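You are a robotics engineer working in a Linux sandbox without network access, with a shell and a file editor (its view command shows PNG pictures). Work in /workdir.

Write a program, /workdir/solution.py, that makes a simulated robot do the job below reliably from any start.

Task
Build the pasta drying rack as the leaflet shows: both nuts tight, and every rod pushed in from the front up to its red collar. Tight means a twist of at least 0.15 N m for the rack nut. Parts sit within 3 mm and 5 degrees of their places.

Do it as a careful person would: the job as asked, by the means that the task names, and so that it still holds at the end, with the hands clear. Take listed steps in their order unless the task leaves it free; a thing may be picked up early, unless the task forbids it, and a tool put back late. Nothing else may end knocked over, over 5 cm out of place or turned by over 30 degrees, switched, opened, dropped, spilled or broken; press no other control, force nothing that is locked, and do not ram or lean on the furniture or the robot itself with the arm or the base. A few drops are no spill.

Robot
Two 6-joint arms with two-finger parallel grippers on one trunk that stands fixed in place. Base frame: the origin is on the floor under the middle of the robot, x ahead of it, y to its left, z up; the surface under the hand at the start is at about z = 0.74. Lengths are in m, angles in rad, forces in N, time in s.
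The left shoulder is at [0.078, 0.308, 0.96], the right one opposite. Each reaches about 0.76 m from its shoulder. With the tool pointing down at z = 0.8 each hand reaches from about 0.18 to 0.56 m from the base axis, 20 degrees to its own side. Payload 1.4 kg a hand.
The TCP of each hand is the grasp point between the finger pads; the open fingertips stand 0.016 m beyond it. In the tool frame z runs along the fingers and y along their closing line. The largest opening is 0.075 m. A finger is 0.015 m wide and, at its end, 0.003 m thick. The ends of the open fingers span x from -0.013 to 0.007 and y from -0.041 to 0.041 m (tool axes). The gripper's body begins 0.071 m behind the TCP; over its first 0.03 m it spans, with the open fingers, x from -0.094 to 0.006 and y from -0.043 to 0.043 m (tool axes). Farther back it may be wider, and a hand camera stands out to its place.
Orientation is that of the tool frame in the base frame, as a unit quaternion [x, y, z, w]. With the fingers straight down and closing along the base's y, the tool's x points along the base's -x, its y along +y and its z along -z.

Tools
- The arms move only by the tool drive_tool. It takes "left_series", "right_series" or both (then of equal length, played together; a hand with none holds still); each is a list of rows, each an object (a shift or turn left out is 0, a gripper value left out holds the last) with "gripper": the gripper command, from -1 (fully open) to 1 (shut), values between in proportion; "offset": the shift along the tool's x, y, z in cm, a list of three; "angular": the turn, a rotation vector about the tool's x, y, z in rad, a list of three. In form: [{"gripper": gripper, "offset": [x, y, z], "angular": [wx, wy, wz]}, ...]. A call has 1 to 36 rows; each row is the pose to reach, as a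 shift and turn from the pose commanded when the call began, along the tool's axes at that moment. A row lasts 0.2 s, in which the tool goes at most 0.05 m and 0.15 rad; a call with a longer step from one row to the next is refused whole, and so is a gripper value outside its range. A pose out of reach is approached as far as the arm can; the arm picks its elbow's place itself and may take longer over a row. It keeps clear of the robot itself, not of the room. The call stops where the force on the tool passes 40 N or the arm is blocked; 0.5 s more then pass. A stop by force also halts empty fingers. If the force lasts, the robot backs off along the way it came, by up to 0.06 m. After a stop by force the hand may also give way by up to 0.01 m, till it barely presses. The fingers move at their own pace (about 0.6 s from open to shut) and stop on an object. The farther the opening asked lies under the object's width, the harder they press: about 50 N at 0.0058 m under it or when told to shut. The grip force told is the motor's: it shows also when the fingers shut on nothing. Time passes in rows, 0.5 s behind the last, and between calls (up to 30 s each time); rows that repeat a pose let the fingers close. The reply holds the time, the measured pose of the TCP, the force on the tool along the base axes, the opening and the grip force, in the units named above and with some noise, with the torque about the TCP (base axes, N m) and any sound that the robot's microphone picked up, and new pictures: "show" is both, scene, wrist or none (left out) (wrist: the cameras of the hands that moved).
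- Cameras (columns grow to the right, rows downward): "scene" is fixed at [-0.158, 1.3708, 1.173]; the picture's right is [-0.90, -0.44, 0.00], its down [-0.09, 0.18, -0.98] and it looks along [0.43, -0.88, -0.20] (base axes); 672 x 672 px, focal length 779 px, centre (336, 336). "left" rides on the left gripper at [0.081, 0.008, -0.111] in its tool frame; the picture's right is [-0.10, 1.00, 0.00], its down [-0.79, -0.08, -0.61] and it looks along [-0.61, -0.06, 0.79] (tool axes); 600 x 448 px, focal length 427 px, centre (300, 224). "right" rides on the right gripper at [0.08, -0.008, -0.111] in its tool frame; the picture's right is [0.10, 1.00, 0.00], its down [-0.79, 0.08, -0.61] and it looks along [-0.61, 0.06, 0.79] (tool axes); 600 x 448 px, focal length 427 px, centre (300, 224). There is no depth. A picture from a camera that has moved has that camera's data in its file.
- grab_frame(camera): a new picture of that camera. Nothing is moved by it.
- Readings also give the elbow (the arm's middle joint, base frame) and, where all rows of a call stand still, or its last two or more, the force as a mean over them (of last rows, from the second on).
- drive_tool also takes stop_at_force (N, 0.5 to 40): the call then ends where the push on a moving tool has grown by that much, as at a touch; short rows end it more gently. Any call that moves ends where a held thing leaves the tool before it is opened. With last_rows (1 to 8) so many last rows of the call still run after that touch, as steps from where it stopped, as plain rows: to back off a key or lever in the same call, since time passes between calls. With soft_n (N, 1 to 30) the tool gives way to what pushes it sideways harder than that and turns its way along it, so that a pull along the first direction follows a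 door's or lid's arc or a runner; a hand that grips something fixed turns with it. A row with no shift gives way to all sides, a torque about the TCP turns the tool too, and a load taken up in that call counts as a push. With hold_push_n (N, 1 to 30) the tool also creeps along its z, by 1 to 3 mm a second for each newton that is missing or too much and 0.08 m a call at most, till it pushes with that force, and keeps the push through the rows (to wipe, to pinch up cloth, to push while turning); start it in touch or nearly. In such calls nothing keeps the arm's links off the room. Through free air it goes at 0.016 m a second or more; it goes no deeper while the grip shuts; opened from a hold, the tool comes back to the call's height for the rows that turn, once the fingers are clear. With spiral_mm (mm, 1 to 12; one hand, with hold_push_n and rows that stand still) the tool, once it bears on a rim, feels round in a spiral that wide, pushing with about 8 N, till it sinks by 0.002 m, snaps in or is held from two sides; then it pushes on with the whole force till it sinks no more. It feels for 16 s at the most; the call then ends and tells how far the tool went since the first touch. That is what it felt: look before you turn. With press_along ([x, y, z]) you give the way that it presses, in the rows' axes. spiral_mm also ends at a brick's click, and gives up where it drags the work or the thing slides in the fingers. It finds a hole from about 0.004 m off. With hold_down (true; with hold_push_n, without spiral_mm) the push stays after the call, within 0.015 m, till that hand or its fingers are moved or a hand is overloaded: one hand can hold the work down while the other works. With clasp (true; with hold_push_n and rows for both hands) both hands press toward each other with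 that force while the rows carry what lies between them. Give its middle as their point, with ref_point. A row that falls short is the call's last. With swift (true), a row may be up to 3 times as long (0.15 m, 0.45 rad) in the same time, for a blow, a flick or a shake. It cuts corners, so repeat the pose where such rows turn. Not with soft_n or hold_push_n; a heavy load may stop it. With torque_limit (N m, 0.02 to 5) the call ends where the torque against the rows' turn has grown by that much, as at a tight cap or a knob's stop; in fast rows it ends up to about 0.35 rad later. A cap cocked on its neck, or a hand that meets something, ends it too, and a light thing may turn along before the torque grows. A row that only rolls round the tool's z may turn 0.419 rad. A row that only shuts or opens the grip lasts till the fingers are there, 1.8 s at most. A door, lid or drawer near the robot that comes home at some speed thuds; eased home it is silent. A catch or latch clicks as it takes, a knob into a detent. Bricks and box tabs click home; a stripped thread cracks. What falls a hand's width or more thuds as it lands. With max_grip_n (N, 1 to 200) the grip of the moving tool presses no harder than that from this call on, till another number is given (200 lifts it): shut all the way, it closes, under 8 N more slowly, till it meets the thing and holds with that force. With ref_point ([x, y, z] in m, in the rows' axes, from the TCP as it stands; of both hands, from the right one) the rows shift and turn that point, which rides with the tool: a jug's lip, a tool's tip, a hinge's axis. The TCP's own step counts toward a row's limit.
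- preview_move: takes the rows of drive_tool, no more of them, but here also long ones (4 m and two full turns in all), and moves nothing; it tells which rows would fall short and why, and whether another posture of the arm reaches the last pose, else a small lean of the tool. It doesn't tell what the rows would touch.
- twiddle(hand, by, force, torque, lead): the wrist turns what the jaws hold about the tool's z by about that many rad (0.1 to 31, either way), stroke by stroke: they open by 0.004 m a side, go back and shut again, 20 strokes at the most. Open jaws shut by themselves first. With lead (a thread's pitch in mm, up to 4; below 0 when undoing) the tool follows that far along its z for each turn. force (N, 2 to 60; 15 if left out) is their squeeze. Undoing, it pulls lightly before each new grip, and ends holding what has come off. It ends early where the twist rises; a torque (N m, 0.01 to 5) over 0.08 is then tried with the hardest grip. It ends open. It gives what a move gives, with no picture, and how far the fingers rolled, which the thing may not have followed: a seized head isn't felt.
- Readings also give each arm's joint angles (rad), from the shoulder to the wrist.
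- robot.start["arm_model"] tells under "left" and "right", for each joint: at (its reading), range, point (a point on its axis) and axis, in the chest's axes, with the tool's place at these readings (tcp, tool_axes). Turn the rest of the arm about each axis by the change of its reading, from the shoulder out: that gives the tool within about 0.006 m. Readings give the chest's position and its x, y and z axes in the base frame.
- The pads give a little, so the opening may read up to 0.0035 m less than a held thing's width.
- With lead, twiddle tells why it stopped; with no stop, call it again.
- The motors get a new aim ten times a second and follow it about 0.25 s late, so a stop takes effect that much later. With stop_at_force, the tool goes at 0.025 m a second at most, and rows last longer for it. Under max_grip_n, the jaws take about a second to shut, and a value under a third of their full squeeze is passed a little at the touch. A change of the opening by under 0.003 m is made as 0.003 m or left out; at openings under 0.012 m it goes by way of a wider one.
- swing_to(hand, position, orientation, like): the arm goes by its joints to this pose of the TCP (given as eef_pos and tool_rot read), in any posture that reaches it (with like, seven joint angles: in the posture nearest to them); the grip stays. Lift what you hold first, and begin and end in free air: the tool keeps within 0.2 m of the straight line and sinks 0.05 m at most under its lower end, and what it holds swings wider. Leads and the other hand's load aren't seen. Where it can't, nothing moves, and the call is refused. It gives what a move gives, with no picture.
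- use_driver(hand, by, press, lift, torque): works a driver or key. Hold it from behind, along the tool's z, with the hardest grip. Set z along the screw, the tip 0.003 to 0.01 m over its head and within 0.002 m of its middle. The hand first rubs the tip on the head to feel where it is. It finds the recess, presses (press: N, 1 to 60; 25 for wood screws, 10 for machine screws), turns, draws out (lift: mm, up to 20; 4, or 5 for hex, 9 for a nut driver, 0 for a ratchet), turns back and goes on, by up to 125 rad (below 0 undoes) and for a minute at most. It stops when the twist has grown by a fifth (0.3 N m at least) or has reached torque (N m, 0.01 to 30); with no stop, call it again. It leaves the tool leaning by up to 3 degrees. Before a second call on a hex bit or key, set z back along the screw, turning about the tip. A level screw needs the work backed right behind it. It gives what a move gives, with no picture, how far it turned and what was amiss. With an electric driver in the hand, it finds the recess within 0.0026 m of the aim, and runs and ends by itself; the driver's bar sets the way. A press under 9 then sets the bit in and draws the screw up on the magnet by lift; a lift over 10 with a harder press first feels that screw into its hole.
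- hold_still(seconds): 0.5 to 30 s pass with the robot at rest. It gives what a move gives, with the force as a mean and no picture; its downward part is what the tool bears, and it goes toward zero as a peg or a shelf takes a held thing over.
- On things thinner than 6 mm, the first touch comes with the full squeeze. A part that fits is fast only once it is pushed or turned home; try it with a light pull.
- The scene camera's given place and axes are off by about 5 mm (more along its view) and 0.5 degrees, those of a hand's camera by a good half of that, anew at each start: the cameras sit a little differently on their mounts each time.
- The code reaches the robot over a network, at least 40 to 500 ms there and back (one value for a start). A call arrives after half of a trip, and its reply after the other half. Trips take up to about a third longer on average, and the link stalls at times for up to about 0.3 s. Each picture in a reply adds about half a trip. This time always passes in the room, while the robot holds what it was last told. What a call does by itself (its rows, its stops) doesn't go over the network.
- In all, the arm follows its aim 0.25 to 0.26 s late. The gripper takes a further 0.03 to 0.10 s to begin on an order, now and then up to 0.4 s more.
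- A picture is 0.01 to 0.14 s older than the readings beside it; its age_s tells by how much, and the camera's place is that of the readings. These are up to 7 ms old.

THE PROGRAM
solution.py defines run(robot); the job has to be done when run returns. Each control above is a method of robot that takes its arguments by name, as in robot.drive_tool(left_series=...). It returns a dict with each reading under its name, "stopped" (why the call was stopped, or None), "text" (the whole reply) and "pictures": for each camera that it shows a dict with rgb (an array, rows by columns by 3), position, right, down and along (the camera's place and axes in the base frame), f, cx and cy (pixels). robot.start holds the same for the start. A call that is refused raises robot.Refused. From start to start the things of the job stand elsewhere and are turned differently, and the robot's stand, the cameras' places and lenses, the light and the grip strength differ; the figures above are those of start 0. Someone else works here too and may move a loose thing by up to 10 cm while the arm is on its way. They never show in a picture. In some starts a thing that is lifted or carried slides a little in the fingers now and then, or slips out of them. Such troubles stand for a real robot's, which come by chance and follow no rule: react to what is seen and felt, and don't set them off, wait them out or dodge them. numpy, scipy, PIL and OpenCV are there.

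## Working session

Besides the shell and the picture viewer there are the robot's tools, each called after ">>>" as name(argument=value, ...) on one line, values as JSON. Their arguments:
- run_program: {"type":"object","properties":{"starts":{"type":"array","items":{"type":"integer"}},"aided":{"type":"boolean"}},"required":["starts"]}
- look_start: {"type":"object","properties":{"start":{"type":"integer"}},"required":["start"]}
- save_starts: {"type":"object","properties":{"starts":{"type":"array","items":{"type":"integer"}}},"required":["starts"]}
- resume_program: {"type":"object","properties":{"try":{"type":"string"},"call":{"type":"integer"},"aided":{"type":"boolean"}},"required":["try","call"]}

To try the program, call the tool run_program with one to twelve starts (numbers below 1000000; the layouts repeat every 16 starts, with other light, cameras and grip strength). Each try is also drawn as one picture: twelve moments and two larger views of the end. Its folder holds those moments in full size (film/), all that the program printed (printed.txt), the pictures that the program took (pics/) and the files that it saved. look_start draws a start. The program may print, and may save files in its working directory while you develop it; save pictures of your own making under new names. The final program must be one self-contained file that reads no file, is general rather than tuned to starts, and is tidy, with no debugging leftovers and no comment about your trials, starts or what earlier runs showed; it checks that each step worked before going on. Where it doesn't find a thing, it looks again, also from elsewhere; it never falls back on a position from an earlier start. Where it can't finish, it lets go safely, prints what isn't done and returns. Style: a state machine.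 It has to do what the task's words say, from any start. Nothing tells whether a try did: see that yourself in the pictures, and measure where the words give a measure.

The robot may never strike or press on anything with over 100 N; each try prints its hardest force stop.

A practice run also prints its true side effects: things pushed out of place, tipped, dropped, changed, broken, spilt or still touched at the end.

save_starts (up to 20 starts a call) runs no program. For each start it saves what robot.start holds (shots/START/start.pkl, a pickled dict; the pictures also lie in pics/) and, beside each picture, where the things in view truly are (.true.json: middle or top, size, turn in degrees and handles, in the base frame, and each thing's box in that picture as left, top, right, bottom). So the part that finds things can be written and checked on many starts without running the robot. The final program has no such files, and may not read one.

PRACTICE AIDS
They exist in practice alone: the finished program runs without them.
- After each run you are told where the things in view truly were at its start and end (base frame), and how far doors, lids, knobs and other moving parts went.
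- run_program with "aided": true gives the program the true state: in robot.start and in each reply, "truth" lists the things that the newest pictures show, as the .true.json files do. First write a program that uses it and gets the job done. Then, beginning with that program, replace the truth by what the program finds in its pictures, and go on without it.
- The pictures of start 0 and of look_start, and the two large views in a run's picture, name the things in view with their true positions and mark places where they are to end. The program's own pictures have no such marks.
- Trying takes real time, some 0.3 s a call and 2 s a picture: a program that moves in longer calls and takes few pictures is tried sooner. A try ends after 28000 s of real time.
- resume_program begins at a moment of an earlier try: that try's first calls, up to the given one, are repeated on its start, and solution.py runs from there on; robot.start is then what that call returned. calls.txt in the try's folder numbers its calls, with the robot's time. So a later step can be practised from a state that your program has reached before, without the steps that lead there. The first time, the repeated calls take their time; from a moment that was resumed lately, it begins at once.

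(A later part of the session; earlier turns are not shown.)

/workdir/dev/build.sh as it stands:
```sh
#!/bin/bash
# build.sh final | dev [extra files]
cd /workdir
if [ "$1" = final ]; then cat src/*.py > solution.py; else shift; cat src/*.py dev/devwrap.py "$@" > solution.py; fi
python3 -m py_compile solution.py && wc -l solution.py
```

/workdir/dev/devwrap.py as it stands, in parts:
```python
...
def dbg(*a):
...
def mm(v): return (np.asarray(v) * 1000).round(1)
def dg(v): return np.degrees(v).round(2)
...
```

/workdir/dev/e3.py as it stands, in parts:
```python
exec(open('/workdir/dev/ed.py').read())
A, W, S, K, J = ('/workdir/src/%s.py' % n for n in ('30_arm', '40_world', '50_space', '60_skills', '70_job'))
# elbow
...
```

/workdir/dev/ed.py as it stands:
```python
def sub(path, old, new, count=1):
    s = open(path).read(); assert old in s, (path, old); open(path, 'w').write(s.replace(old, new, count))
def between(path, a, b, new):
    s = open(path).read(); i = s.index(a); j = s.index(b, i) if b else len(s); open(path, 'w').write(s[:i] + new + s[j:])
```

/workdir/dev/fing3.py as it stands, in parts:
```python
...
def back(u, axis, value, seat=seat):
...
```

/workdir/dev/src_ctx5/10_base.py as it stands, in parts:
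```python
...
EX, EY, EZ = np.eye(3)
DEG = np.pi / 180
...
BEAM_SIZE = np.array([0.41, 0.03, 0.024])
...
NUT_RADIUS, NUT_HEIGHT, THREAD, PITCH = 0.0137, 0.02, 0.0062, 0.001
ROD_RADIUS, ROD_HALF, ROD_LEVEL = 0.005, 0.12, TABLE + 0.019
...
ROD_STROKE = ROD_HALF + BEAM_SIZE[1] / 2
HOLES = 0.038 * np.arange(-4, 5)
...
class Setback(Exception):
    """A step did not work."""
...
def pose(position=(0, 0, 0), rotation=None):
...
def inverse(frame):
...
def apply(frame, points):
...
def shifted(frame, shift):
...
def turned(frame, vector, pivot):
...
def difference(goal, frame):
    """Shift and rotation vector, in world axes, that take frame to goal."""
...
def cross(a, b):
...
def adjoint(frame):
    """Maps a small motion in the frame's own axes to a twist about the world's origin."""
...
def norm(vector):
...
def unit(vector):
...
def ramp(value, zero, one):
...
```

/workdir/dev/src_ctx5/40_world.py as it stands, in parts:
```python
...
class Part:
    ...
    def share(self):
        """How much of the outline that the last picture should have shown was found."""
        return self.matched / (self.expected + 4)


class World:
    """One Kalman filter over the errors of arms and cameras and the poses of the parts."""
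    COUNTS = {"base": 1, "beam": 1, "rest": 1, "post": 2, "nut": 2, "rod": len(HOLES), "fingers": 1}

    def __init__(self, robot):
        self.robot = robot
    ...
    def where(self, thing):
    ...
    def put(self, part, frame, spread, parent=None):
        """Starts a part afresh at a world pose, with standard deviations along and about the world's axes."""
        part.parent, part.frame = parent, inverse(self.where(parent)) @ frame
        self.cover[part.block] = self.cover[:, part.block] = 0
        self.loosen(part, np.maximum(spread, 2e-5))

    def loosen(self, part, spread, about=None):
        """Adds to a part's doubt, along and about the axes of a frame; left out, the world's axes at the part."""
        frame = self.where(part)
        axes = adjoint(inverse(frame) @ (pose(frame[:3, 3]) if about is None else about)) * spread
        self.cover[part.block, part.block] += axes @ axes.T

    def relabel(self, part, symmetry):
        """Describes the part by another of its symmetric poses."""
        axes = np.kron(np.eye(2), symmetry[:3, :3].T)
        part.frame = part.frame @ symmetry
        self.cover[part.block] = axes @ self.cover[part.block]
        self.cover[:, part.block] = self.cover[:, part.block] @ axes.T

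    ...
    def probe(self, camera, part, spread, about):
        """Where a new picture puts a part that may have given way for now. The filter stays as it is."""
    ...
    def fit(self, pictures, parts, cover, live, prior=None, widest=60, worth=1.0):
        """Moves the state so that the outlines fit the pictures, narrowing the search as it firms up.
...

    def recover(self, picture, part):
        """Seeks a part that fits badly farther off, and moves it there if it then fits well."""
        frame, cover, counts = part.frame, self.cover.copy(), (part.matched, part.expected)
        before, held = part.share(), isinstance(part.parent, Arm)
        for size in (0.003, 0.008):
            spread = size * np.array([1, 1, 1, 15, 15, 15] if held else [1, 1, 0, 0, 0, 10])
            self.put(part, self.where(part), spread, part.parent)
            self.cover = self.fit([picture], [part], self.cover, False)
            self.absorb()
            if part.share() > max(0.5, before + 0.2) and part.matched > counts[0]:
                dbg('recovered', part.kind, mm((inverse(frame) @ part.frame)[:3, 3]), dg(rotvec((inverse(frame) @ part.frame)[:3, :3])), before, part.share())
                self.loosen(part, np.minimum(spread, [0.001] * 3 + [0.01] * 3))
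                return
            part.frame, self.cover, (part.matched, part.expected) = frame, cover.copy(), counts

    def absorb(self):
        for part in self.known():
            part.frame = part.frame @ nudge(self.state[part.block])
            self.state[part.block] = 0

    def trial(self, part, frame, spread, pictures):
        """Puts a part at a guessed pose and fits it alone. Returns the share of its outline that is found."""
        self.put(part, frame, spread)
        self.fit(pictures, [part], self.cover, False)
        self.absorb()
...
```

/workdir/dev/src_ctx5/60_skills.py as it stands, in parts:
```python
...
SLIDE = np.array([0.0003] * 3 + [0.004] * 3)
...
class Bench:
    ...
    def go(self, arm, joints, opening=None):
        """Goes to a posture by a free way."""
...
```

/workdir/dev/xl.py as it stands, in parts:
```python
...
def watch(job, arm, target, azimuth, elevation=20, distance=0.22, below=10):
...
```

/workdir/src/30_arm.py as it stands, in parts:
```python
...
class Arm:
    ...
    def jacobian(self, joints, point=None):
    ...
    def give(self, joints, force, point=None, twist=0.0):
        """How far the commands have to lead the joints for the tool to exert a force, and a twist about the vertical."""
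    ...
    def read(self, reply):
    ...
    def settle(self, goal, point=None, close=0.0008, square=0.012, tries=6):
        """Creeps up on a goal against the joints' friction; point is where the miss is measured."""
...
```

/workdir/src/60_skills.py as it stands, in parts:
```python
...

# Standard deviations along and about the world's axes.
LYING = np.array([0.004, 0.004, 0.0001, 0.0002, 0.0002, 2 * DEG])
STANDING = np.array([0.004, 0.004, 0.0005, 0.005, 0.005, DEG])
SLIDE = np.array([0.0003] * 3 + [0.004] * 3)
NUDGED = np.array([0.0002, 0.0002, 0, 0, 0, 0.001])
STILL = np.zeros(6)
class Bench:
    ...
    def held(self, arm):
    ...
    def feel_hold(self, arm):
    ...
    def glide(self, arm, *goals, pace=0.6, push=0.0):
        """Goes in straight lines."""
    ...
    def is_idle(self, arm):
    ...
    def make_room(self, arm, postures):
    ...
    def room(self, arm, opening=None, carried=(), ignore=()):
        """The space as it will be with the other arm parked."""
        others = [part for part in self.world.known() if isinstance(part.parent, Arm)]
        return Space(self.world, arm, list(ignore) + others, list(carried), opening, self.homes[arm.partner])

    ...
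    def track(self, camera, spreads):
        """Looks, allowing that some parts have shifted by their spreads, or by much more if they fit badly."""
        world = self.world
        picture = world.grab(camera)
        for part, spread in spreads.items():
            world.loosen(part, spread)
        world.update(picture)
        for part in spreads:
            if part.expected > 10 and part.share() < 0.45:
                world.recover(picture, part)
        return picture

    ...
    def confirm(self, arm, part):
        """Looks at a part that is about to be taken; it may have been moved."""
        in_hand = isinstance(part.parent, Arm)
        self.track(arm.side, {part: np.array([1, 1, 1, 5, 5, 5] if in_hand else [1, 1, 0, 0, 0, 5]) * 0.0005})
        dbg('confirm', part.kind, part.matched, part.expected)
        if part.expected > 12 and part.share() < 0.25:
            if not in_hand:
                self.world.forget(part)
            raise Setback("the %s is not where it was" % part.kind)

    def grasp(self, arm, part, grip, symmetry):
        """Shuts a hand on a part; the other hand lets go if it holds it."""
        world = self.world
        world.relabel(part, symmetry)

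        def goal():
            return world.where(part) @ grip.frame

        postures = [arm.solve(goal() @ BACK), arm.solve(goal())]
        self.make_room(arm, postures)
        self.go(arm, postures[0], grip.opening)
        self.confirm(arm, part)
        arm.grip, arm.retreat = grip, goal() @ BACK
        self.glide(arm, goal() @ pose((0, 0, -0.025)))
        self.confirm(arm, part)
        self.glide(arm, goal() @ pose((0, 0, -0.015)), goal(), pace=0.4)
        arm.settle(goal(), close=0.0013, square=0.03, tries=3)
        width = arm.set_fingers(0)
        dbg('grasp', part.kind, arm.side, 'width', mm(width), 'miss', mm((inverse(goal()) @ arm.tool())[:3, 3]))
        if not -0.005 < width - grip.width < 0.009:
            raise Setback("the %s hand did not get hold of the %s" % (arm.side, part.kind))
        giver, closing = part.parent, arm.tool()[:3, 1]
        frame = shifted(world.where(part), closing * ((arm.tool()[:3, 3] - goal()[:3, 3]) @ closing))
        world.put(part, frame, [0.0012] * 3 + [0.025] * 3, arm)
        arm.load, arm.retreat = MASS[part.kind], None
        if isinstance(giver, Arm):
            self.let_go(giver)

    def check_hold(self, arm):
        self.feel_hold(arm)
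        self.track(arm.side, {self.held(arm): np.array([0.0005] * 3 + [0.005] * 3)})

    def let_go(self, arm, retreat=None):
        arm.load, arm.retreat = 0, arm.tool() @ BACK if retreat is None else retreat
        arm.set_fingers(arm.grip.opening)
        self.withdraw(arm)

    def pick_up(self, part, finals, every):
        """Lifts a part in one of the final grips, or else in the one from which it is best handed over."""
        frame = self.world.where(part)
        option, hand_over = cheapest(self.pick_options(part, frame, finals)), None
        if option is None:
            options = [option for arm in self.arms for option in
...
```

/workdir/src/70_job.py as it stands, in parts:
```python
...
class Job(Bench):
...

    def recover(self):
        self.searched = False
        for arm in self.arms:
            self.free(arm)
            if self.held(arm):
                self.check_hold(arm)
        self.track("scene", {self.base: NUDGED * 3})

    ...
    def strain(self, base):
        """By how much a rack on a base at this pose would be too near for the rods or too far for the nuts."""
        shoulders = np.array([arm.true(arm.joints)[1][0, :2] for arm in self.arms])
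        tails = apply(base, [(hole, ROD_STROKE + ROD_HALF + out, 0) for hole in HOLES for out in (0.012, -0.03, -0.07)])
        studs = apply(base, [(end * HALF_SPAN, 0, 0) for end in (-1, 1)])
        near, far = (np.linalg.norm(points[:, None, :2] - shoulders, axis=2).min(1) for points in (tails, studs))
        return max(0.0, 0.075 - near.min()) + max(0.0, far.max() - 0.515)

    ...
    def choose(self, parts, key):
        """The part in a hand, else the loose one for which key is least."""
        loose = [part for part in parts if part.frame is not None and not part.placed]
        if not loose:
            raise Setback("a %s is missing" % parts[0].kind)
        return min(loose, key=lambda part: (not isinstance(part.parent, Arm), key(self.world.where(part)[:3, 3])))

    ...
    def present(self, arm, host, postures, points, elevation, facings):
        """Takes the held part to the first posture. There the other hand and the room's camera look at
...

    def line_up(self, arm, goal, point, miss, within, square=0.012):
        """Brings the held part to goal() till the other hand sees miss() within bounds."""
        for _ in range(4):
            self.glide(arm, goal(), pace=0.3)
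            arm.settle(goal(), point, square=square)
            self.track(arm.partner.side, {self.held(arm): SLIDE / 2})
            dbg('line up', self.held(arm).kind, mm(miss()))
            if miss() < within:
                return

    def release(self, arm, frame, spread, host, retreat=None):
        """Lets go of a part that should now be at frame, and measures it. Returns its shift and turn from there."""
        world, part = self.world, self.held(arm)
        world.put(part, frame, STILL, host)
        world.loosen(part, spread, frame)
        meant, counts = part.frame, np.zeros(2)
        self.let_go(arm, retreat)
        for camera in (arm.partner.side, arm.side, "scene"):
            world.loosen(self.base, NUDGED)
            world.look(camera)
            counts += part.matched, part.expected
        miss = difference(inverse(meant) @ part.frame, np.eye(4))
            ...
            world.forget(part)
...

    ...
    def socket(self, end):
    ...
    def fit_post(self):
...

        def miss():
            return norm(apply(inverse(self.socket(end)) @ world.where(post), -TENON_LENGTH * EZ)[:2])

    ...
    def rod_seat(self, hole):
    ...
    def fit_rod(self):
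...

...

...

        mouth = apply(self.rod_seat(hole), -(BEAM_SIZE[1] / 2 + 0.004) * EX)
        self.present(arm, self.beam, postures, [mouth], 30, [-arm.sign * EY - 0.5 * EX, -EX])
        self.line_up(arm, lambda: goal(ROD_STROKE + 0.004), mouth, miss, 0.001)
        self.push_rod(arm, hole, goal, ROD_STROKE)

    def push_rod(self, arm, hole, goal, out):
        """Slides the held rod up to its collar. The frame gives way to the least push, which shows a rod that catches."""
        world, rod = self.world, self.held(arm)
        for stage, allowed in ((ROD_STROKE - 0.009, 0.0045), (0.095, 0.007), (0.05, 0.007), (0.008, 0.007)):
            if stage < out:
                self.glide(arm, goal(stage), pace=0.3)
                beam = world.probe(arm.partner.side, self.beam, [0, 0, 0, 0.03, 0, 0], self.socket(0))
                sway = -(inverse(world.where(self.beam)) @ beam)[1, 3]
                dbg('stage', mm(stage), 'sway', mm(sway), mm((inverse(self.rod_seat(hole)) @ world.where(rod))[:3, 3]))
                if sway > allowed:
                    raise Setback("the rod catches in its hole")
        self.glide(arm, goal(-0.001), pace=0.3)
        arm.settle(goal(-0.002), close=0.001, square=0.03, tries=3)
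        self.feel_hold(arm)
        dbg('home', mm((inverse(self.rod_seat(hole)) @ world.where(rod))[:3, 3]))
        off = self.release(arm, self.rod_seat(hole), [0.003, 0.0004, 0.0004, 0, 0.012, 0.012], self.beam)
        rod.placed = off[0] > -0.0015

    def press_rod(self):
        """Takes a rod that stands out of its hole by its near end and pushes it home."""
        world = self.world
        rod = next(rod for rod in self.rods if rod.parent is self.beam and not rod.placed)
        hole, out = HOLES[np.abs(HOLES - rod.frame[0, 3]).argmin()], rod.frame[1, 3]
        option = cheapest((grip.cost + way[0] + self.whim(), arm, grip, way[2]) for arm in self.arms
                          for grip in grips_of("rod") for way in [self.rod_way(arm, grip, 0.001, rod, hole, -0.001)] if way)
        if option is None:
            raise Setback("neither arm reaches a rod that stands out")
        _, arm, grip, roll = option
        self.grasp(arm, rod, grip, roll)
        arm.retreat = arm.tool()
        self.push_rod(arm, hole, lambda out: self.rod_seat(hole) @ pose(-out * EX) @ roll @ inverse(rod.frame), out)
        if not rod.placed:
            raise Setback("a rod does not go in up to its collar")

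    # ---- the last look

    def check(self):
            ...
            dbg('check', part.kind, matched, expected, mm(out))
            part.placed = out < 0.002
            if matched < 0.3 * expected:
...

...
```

```bash
cd /workdir; cat > dev/e4.py <<'EOF'
exec(open('/workdir/dev/ed.py').read())
A, W, S, K, J = ('/workdir/src/%s.py' % n for n in ('30_arm', '40_world', '50_space', '60_skills', '70_job'))
sub(J, '''        return max(0.0, 0.075 - near.min()) + max(0.0, far.max() - 0.515)''',
'''        middle = np.linalg.norm(base[:2, 3] - shoulders, axis=1)
        return float(np.maximum(0, [0.075 - near.min(), far.max() - 0.515, middle.max() - 0.61]).sum())''')
sub(J, "would be too near for the rods or too far for the nuts.", "would be too near or too far for the rods, or too far for the nuts.")
between(W, "    def loosen(self", "    def relabel", '''    def loosen(self, part, spread, about=None):
        """Adds to a part's doubt, along and about the axes of a frame. Left out, these are the axes of
        the tool that holds the part, or else the world's."""
        frame = self.where(part)
        if about is None:
            about = part.parent.tool() if part.is_held() else pose(frame[:3, 3])
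        axes = adjoint(inverse(frame) @ about) * spread
        self.cover[part.block, part.block] += axes @ axes.T

''')
sub(W, '''        """Starts a part afresh at a world pose, with standard deviations along and about the world's axes."""''',
'''        """Starts a part afresh at a world pose, with these standard deviations."""''')
sub(W, '''        return self.matched / (self.expected + 4)
''', '''        return self.matched / (self.expected + 4)

    def is_amiss(self, least=0.3):
        return self.expected > 12 and self.share() < least

    def is_held(self):
        return isinstance(self.parent, Arm)
''')
between(W, "    def recover(self", "    def absorb", '''    def recover(self, picture, part):
        """Seeks a part that fits badly farther off, and moves it there if it then fits well."""
        frame, cover, least = self.where(part), self.cover.copy(), max(0.5, part.share() + 0.2)
        best = 1.5 * part.matched - 0.5 * part.expected, part.frame, cover, part.matched, part.expected
        if part.is_held():
            tool, lengthwise = part.parent.tool(), frame[:3, 2 if part.kind in ("post", "nut") else 0]
            guesses = [turned(frame, angle * DEG * tool[:3, 1], tool[:3, 3]) for angle in (0, -14, 14, -28, 28, -45, 45)]
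            guesses += [shifted(frame, shift * lengthwise) for shift in (-0.012, 0.012, -0.025, 0.025)]
            guesses = [(guess, np.array([0.004, 0.0005, 0.004, 0.01, 0.06, 0.01])) for guess in guesses]
        else:
            guesses = [(frame, size * np.array([1, 1, 0, 0, 0, 10])) for size in (0.003, 0.008)]
        for guess, spread in guesses:
            self.cover = cover.copy()
            self.put(part, guess, spread, part.parent)
            self.cover = self.fit([picture], [part], self.cover, False)
            self.absorb()
            score = 1.5 * part.matched - 0.5 * part.expected
            if part.share() > least and score > best[0] + 2:
                dbg('recovered', part.kind, mm(difference(self.where(part), frame)[:3]), dg(difference(self.where(part), frame)[3:]), part.matched, part.expected)
                self.loosen(part, spread / 4)
                best = score, part.frame, self.cover, part.matched, part.expected
        _, part.frame, self.cover, part.matched, part.expected = best

''')
sub(K, "            if part.expected > 10 and part.share() < 0.45:\n", "            if part.is_amiss(0.45):\n")
sub(K, "# Standard deviations along and about the world's axes.\n", "# Standard deviations along and about the world's axes or, for a part in a hand, the tool's.\n")
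sub(K, "NUDGED = ", "SLIP = np.array([0.002, 0.0004, 0.002, 0.005, 0.025, 0.005])\nNUDGED = ")
between(K, "    def check_hold(self", "    def let_go", '''    def check_hold(self, arm):
        """Finds how the held part lies in the fingers now."""
        self.feel_hold(arm)
        part = self.held(arm)
        self.track(arm.side, {part: SLIP})
        if part.is_amiss():
            self.track("scene", {part: SLIP})
        if part.is_amiss() and self.is_idle(arm.partner):
            if self.watch(arm.partner, self.world.where(part)[:3, 3], distance=0.3):
                self.track(arm.partner.side, {part: SLIP})
        if part.is_amiss():
            raise Setback("the %s is not to be made out in the hand" % part.kind)

''')
s = open(K).read().replace("isinstance(part.parent, Arm)", "part.is_held()"); open(K, 'w').write(s)
s = open(J).read().replace("not isinstance(part.parent, Arm)", "not part.is_held()"); open(J, 'w').write(s)
sub(K, "if part.expected > 12 and part.share() < 0.25:", "if part.is_amiss(0.25):")
sub(K, "world.put(part, frame, [0.0012] * 3 + [0.025] * 3, arm)", "world.put(part, frame, [0.0012, 0.0012, 0.0012, 0.02, 0.02, 0.02], arm)")
sub(J, '''        self.make_room(arm, postures)
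        self.go(arm, postures[0])
        self.check_hold(arm)
        arm.retreat = arm.tool()
''', '''        planned = inverse(part.frame)
        self.make_room(arm, postures)
        self.go(arm, postures[0])
        self.check_hold(arm)
        slip = difference(inverse(part.frame), planned)
        if norm(slip[:3]) > 0.008 or norm(slip[3:]) > 6 * DEG:
            raise Setback("the %s has shifted in the hand" % part.kind)
        arm.retreat = arm.tool()
''')
sub(J, "            if part.expected > 10 and part.share() < 0.45:\n                self.track(arm.partner.side, {part: SLIDE})", "            if part.is_amiss(0.45):\n                self.track(arm.partner.side, {part: SLIP})")
between(J, "    def line_up(self", "    def release", '''    def line_up(self, arm, goal, point, miss, within, square=0.012):
        """Brings the held part to goal() till the other hand sees miss() within bounds."""
        part = self.held(arm)
        for _ in range(4):
            self.glide(arm, goal(), pace=0.3)
            arm.settle(goal(), point, square=square)
            self.track(arm.partner.side, {part: SLIDE / 2})
            dbg('line up', part.kind, mm(miss()))
            if miss() < within or part.is_amiss():
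                break
        if miss() > 2.5 * within or part.is_amiss():
            raise Setback("the %s cannot be lined up" % part.kind)

''')
between(J, "        def miss():\n            return norm(apply(inverse(self.rod_seat", "    def press_rod", '''        mouth = apply(self.rod_seat(hole), -(BEAM_SIZE[1] / 2 + 0.004) * EX)
        self.present(arm, self.beam, postures, [mouth], 25, [-arm.sign * EY - 0.5 * EX])
        self.thread_rod(arm, hole, goal)
        self.push_rod(arm, hole, goal)

    def rod_out(self, arm, hole):
        """How far the held rod would be from home if the frame stood upright."""
        return -(inverse(self.rod_seat(hole)) @ self.world.where(self.held(arm)))[0, 3]

    def sway(self, arm):
        """How far the held rod has pushed the beam back. The frame leans at the least push, so this shows a
        rod that catches long before the arm feels it."""
        for camera in (arm.partner.side, "scene"):
            beam = self.world.probe(camera, self.beam, [0, 0, 0, 0.03, 0, 0], self.socket(0))
            if self.beam.expected > 20 and not self.beam.is_amiss() and not self.held(arm).is_amiss():
                return -(inverse(self.world.where(self.beam)) @ beam)[1, 3]
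        return np.inf

    def thread_rod(self, arm, hole, goal):
        """Creeps into the hole with the rod's tip. A touch there bends the wrist aside, so the tip is aimed a
        little to the other side of the middle, and elsewhere if it catches."""
        rod, axis = self.held(arm), self.rod_seat(hole)[:3, 0]

        def tip(depth):
            return apply(self.rod_seat(hole), (depth - BEAM_SIZE[1] / 2) * EX)

        def miss(aside):
            return norm(cross(apply(self.world.where(rod), ROD_HALF * EX) - tip(0) - aside, axis))

        across = unit(cross(axis, arm.jacobian(arm.joints, tip(0))[:3] @ arm.give(arm.joints, axis, tip(0))))
        for against, beside in ((1, 0), (2, 0), (1, 1.3), (1, -1.3), (0, 0)):
            aside = 0.001 * (against * cross(across, axis) + beside * across)
            self.line_up(arm, lambda: shifted(goal(ROD_STROKE + 0.004), aside), tip(-0.004) + aside, lambda: miss(aside), 0.001)
            for depth in (-0.001, 0.002, 0.005, 0.008, 0.011):
                off = aside * ramp(depth, 0.008, 0.002)
                arm.settle(shifted(goal(ROD_STROKE - depth), off), tip(depth) + off, close=0.0009, square=0.02, tries=2)
                dbg('   creep', mm(depth), mm(apply(inverse(self.rod_seat(hole)) @ self.world.where(rod), ROD_HALF * EX) + [0.015, 0, 0]), arm.force)
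            sway = self.sway(arm)
            dbg('threaded', mm(aside), 'depth', mm(ROD_STROKE - self.rod_out(arm, hole)), 'sway', mm(sway))
            if self.rod_out(arm, hole) + sway < ROD_STROKE - 0.0065:
                return
        raise Setback("the rod does not go into its hole")

    def push_rod(self, arm, hole, goal):
        """Slides the held rod up to its collar."""
        for stage in (0.105, 0.08, 0.055, 0.03, 0.008):
            if stage < self.rod_out(arm, hole):
                self.glide(arm, goal(stage), pace=0.3)
                sway = self.sway(arm)
                dbg('stage', mm(stage), 'sway', mm(sway), mm((inverse(self.rod_seat(hole)) @ self.world.where(self.held(arm)))[:3, 3]))
                if sway > 0.007:
                    raise Setback("the rod catches in its hole")
        self.glide(arm, goal(-0.001), pace=0.3)
        arm.settle(goal(-0.002), close=0.001, square=0.03, tries=3)
        self.feel_hold(arm)
        rod = self.held(arm)
        dbg('home', mm((inverse(self.rod_seat(hole)) @ self.world.where(rod))[:3, 3]))
        off = self.release(arm, self.rod_seat(hole), [0.003, 0.0004, 0.0004, 0, 0.012, 0.012], self.beam)
        rod.placed = off[0] > -0.0015

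''')
sub(J, "        hole, out = HOLES[np.abs(HOLES - rod.frame[0, 3]).argmin()], rod.frame[1, 3]\n", "        hole = HOLES[np.abs(HOLES - rod.frame[0, 3]).argmin()]\n")
sub(J, "@ roll @ inverse(rod.frame), out)", "@ roll @ inverse(rod.frame))")
EOF
python3 dev/e4.py; grep -n "isinstance" src/*.py | cut -c1-140; dev/build.sh dev dev/hooks.py dev/xl.py
```

```text
src/40_world.py:22:        return isinstance(self.parent, Arm)
src/40_world.py:53:        if isinstance(thing, Arm):
src/40_world.py:59:        if isinstance(thing, Part):
src/60_skills.py:414:        if isinstance(giver, Arm):
2345 solution.py
```

>>> resume_program(try="021_start34", call=468, aided=true)

```text
start 34: the program ran to its end; ended at 1864 s after 472 calls; force stops 0; side effects: none; picture: runs/023_start34/film.png
truly, at the start (base frame, m): rack base middle [0.447, 0.044, 0.754], turned -91.0 degrees; rack post middle [0.579, 0.178, 0.87], turned -96.0 degrees; rack post middle [0.56, -0.001, 0.87], turned -96.0 degrees; rack beam middle [0.286, 0.026, 0.752], turned -94.0 degrees; drying rod middle [0.472, 0.473, 0.759], turned -98.0 degrees; drying rod middle [0.467, 0.439, 0.759], turned -98.0 degrees; drying rod middle [0.462, 0.406, 0.759], turned -98.0 degrees; drying rod middle [0.458, 0.373, 0.759], turned -98.0 degrees; drying rod middle [0.503, -0.241, 0.759], turned -87.0 degrees; drying rod middle [0.505, -0.274, 0.759], turned -87.0 degrees; drying rod middle [0.506, -0.307, 0.759], turned -87.0 degrees; drying rod middle [0.508, -0.34, 0.759], turned -87.0 degrees; drying rod middle [0.51, -0.375, 0.759], turned -87.0 degrees; rack nut middle [0.326, 0.309, 0.75], turned -125.0 degrees; rack nut middle [0.341, -0.247, 0.75], turned -88.0 degrees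; rod cradle middle [0.506, -0.308, 0.75], turned -87.0 degrees
truly, at the end (base frame, m): rack base middle [0.447, 0.043, 0.754], turned -91.0 degrees; rack post middle [0.451, 0.229, 0.872], turned -93.0 degrees; rack post middle [0.444, -0.143, 0.872], turned -3.0 degrees; rack beam middle [0.447, 0.044, 0.97], turned -91.0 degrees; drying rod middle [0.449, 0.196, 0.97], turned -91.0 degrees; drying rod middle [0.449, 0.158, 0.97], turned -91.0 degrees; drying rod middle [0.448, 0.12, 0.97], turned -91.0 degrees; drying rod middle [0.447, 0.082, 0.97], turned -91.0 degrees; drying rod middle [0.447, 0.044, 0.97], turned -91.0 degrees; drying rod middle [0.446, 0.006, 0.97], turned -91.0 degrees; drying rod middle [0.445, -0.032, 0.97], turned -91.0 degrees; drying rod middle [0.445, -0.07, 0.97], turned -91.0 degrees; drying rod middle [0.444, -0.108, 0.97], turned -91.0 degrees; rack nut middle [0.451, 0.229, 0.992], turned -33.0 degrees; rack nut middle [0.444, -0.143, 0.992], turned -153.0 degrees; rod cradle middle [0.465, 0.423, 0.75], turned -98.0 degrees
The rack is built.
```

```bash
cd /workdir; grep -E "^(=====|threaded|stage|line up|!!!|check|released|watch|real|recovered)" runs/023_start34/dbg.txt | cut -c1-110 | awk '/^stage/{printf "%s/%s ", $2,$4; next} {print}' | head -120; grep creep runs/023_start34/dbg.txt | head -15
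```

```text
===== ROD call 468 t 1056.1
watch left off -22.35 rise 22 0.11
line up rod 0.2
threaded [0. 0. 1.] depth 10.9 sway 0.0
105.0/0.0 80.0/0.0 55.0/0.1 30.0/0.1 8.0/0.2 released rod [208. 242.] [-0.1 -0.1 -0.4] [-0.   -0.37 -0.06]
===== ROD call 519 t 1136.2
watch left off -6.94 rise 10 0.11
line up rod 1.9
line up rod 0.9
threaded [ 0. -0.  1.] depth 10.9 sway 0.2
105.0/0.2 80.0/0.1 55.0/0.1 30.0/0.2 8.0/0.2 released rod [152. 204.] [-0.2 -0.1 -0.2] [-0.   -0.42 -0.  ]
===== ROD call 571 t 1221.5
watch left off -3.74 rise 10 0.11
line up rod 1.2
line up rod 0.2
threaded [ 0.  -0.1  1. ] depth 11.4 sway 0.1
105.0/0.0 80.0/0.0 55.0/-0.1 30.0/-0.1 8.0/-0.0 released rod [162. 214.] [-0.2 -0.  -0.1] [-0.   -0.38  0.06]
===== ROD call 624 t 1308.1
watch left off -0.19 rise 10 0.11
line up rod 2.0
line up rod 0.7
threaded [ 0.  -0.1  1. ] depth 11.3 sway 0.1
105.0/-0.0 80.0/-0.1 55.0/0.1 30.0/0.0 8.0/0.3 released rod [171. 227.] [-0.2  0.  -0.1] [-0.   -0.33  0.02]
===== ROD call 677 t 1396.8
watch left off -8.88 rise 10 0.11
line up rod 0.7
threaded [-0.  -0.2  1. ] depth 11.6 sway -0.0
105.0/-0.0 80.0/-0.0 55.0/-0.1 30.0/-0.6 8.0/-0.2 released rod [135. 191.] [-0.2  0.1 -0.3] [-0.   -0.44  0.02]
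===== ROD call 728 t 1486.5
watch right off 2.58 rise 10 0.05
line up rod 0.6
threaded [ 0.  -0.1  1. ] depth 10.8 sway 0.0
105.0/0.1 80.0/-0.1 55.0/-0.2 30.0/-0.2 8.0/0.1 released rod [206. 235.] [-0.4  0.5 -0.2] [ 0.   -0.25 -0.01]
===== ROD call 777 t 1573.8
watch right off 12.93 rise 22 0.11
line up rod 0.4
threaded [ 0.  -0.1  1. ] depth 11.1 sway -0.1
105.0/-0.0 80.0/-0.0 55.0/-0.1 30.0/-0.0 8.0/-0.0 released rod [163. 202.] [-0.3  0.4 -0.2] [ 0.   -0.3  -0.03]
===== ROD call 820 t 1648.8
watch right off 10.55 rise 22 0.11
line up rod 0.6
threaded [ 0.  -0.1  1. ] depth 11.8 sway -0.1
105.0/-0.0 80.0/-0.0 55.0/-0.0 30.0/0.1 8.0/0.1 released rod [165. 200.] [-0.3  0.3 -0.2] [ 0.   -0.28 -0.07]
===== ROD call 869 t 1730.6
watch right off 20.42 rise 22 0.11
line up rod 1.3
line up rod 0.1
threaded [ 0. -0.  1.] depth 10.7 sway 0.1
105.0/0.1 80.0/0.1 55.0/0.1 30.0/0.1 8.0/0.1 released rod [172. 201.] [-0.2  0.3 -0.2] [ 0.   -0.28 -0.15]
===== CHECK call 925 t 1825.1
watch left off 0.0 rise 35 0
watch left off 0.0 rise 35 0
watch left off -12.5 rise 10 0
watch right off 0.0 rise 35 0
watch right off 0.0 rise 50 0
watch right off 0.0 rise 10 0
check rod 223.0 279.0 0.1
check rod 253.0 295.0 0.3
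check rod 153.0 181.0 0.2
check rod 248.0 293.0 0.2
check rod 257.0 300.0 0.2
check rod 214.0 243.0 0.2
check rod 277.0 324.0 0.2
check rod 272.0 313.0 0.3
check rod 281.0 322.0 0.2
check nut 62.0 79.0 1.5
check nut 48.0 61.0 1.0
real s 639 calls 940
   creep -1.0 [-1.1 -0.7 -0.8] [-2.5 -2.1 -1.9]
   creep 2.0 [ 2.3 -0.2 -0.2] [-0.4  3.3  1.1]
   creep 5.0 [ 4.7  0.1 -0.6] [-1.6 -0.1  0.6]
   creep 8.0 [ 8.7 -0.1 -0.5] [-3.  -1.9 -2.7]
   creep 11.0 [10.9  0.1 -0. ] [-2.4 -1.7 -2.6]
   creep -1.0 [-0.9  0.9  1.3] [-1.7 -2.6 -3.1]
   creep 2.0 [ 2.4 -0.6 -0.7] [-0.9  0.5 -1.2]
   creep 5.0 [ 5.3 -0.4 -0.5] [-2.  -2.3 -2.3]
   creep 8.0 [ 8.1 -0.4 -0.6] [-2.5 -2.6 -2.4]
   creep 11.0 [10.9  0.3 -0.3] [-2.7 -1.8 -2.5]
   creep -1.0 [0.3 0.1 1.7] [-3.3 -3.5 -2.1]
   creep 2.0 [ 1.9 -0.8  1.2] [-1.2 -1.5 -1.2]
   creep 5.0 [ 6.1 -0.3 -0.3] [-2.4 -2.8 -2.2]
   creep 8.0 [ 7.4 -0.2 -0.1] [-2.4 -3.8 -1.3]
   creep 11.0 [11.4 -0.   0.2] [-2.9 -3.4 -2. ]
```

View /workdir/runs/023_start34/film.png

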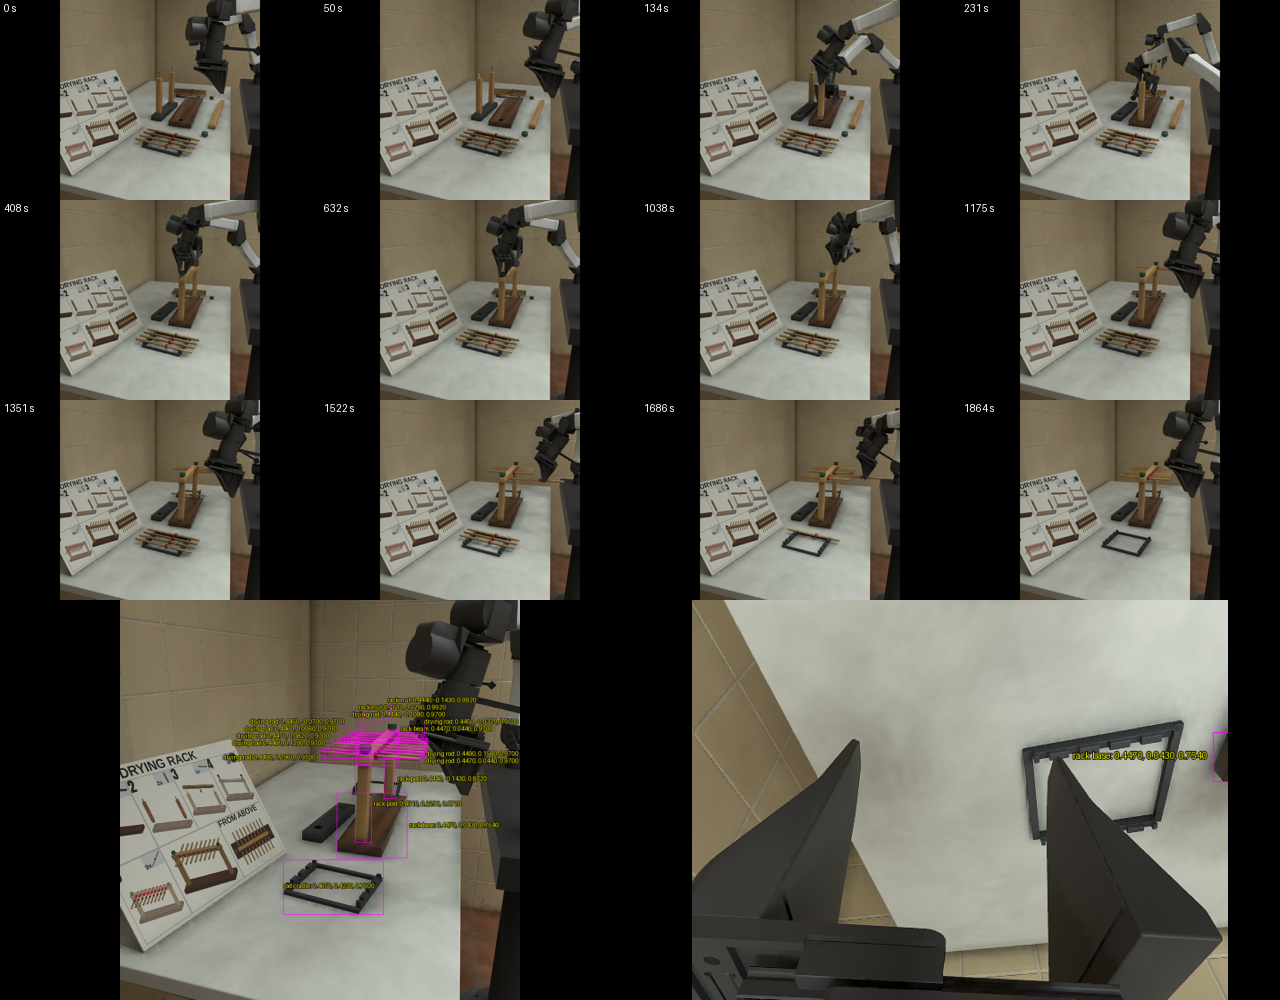

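```bash
cd /workdir; du -sh runs runs/023_start34 runs/021_start37; df -h . | tail -1; python3 - <<'EOF'
exec(open('/workdir/dev/ed.py').read())
sub('/workdir/src/70_job.py', "part.placed = out < 0.002", "part.placed = out < (0.002 if part.kind == \"rod\" else THREAD / 2)")
EOF
dev/build.sh dev dev/hooks.py dev/xl.py
```

```text
1.7G	runs
/dev/vda        252G  3.2G   78G   4% /
2345 solution.py
```

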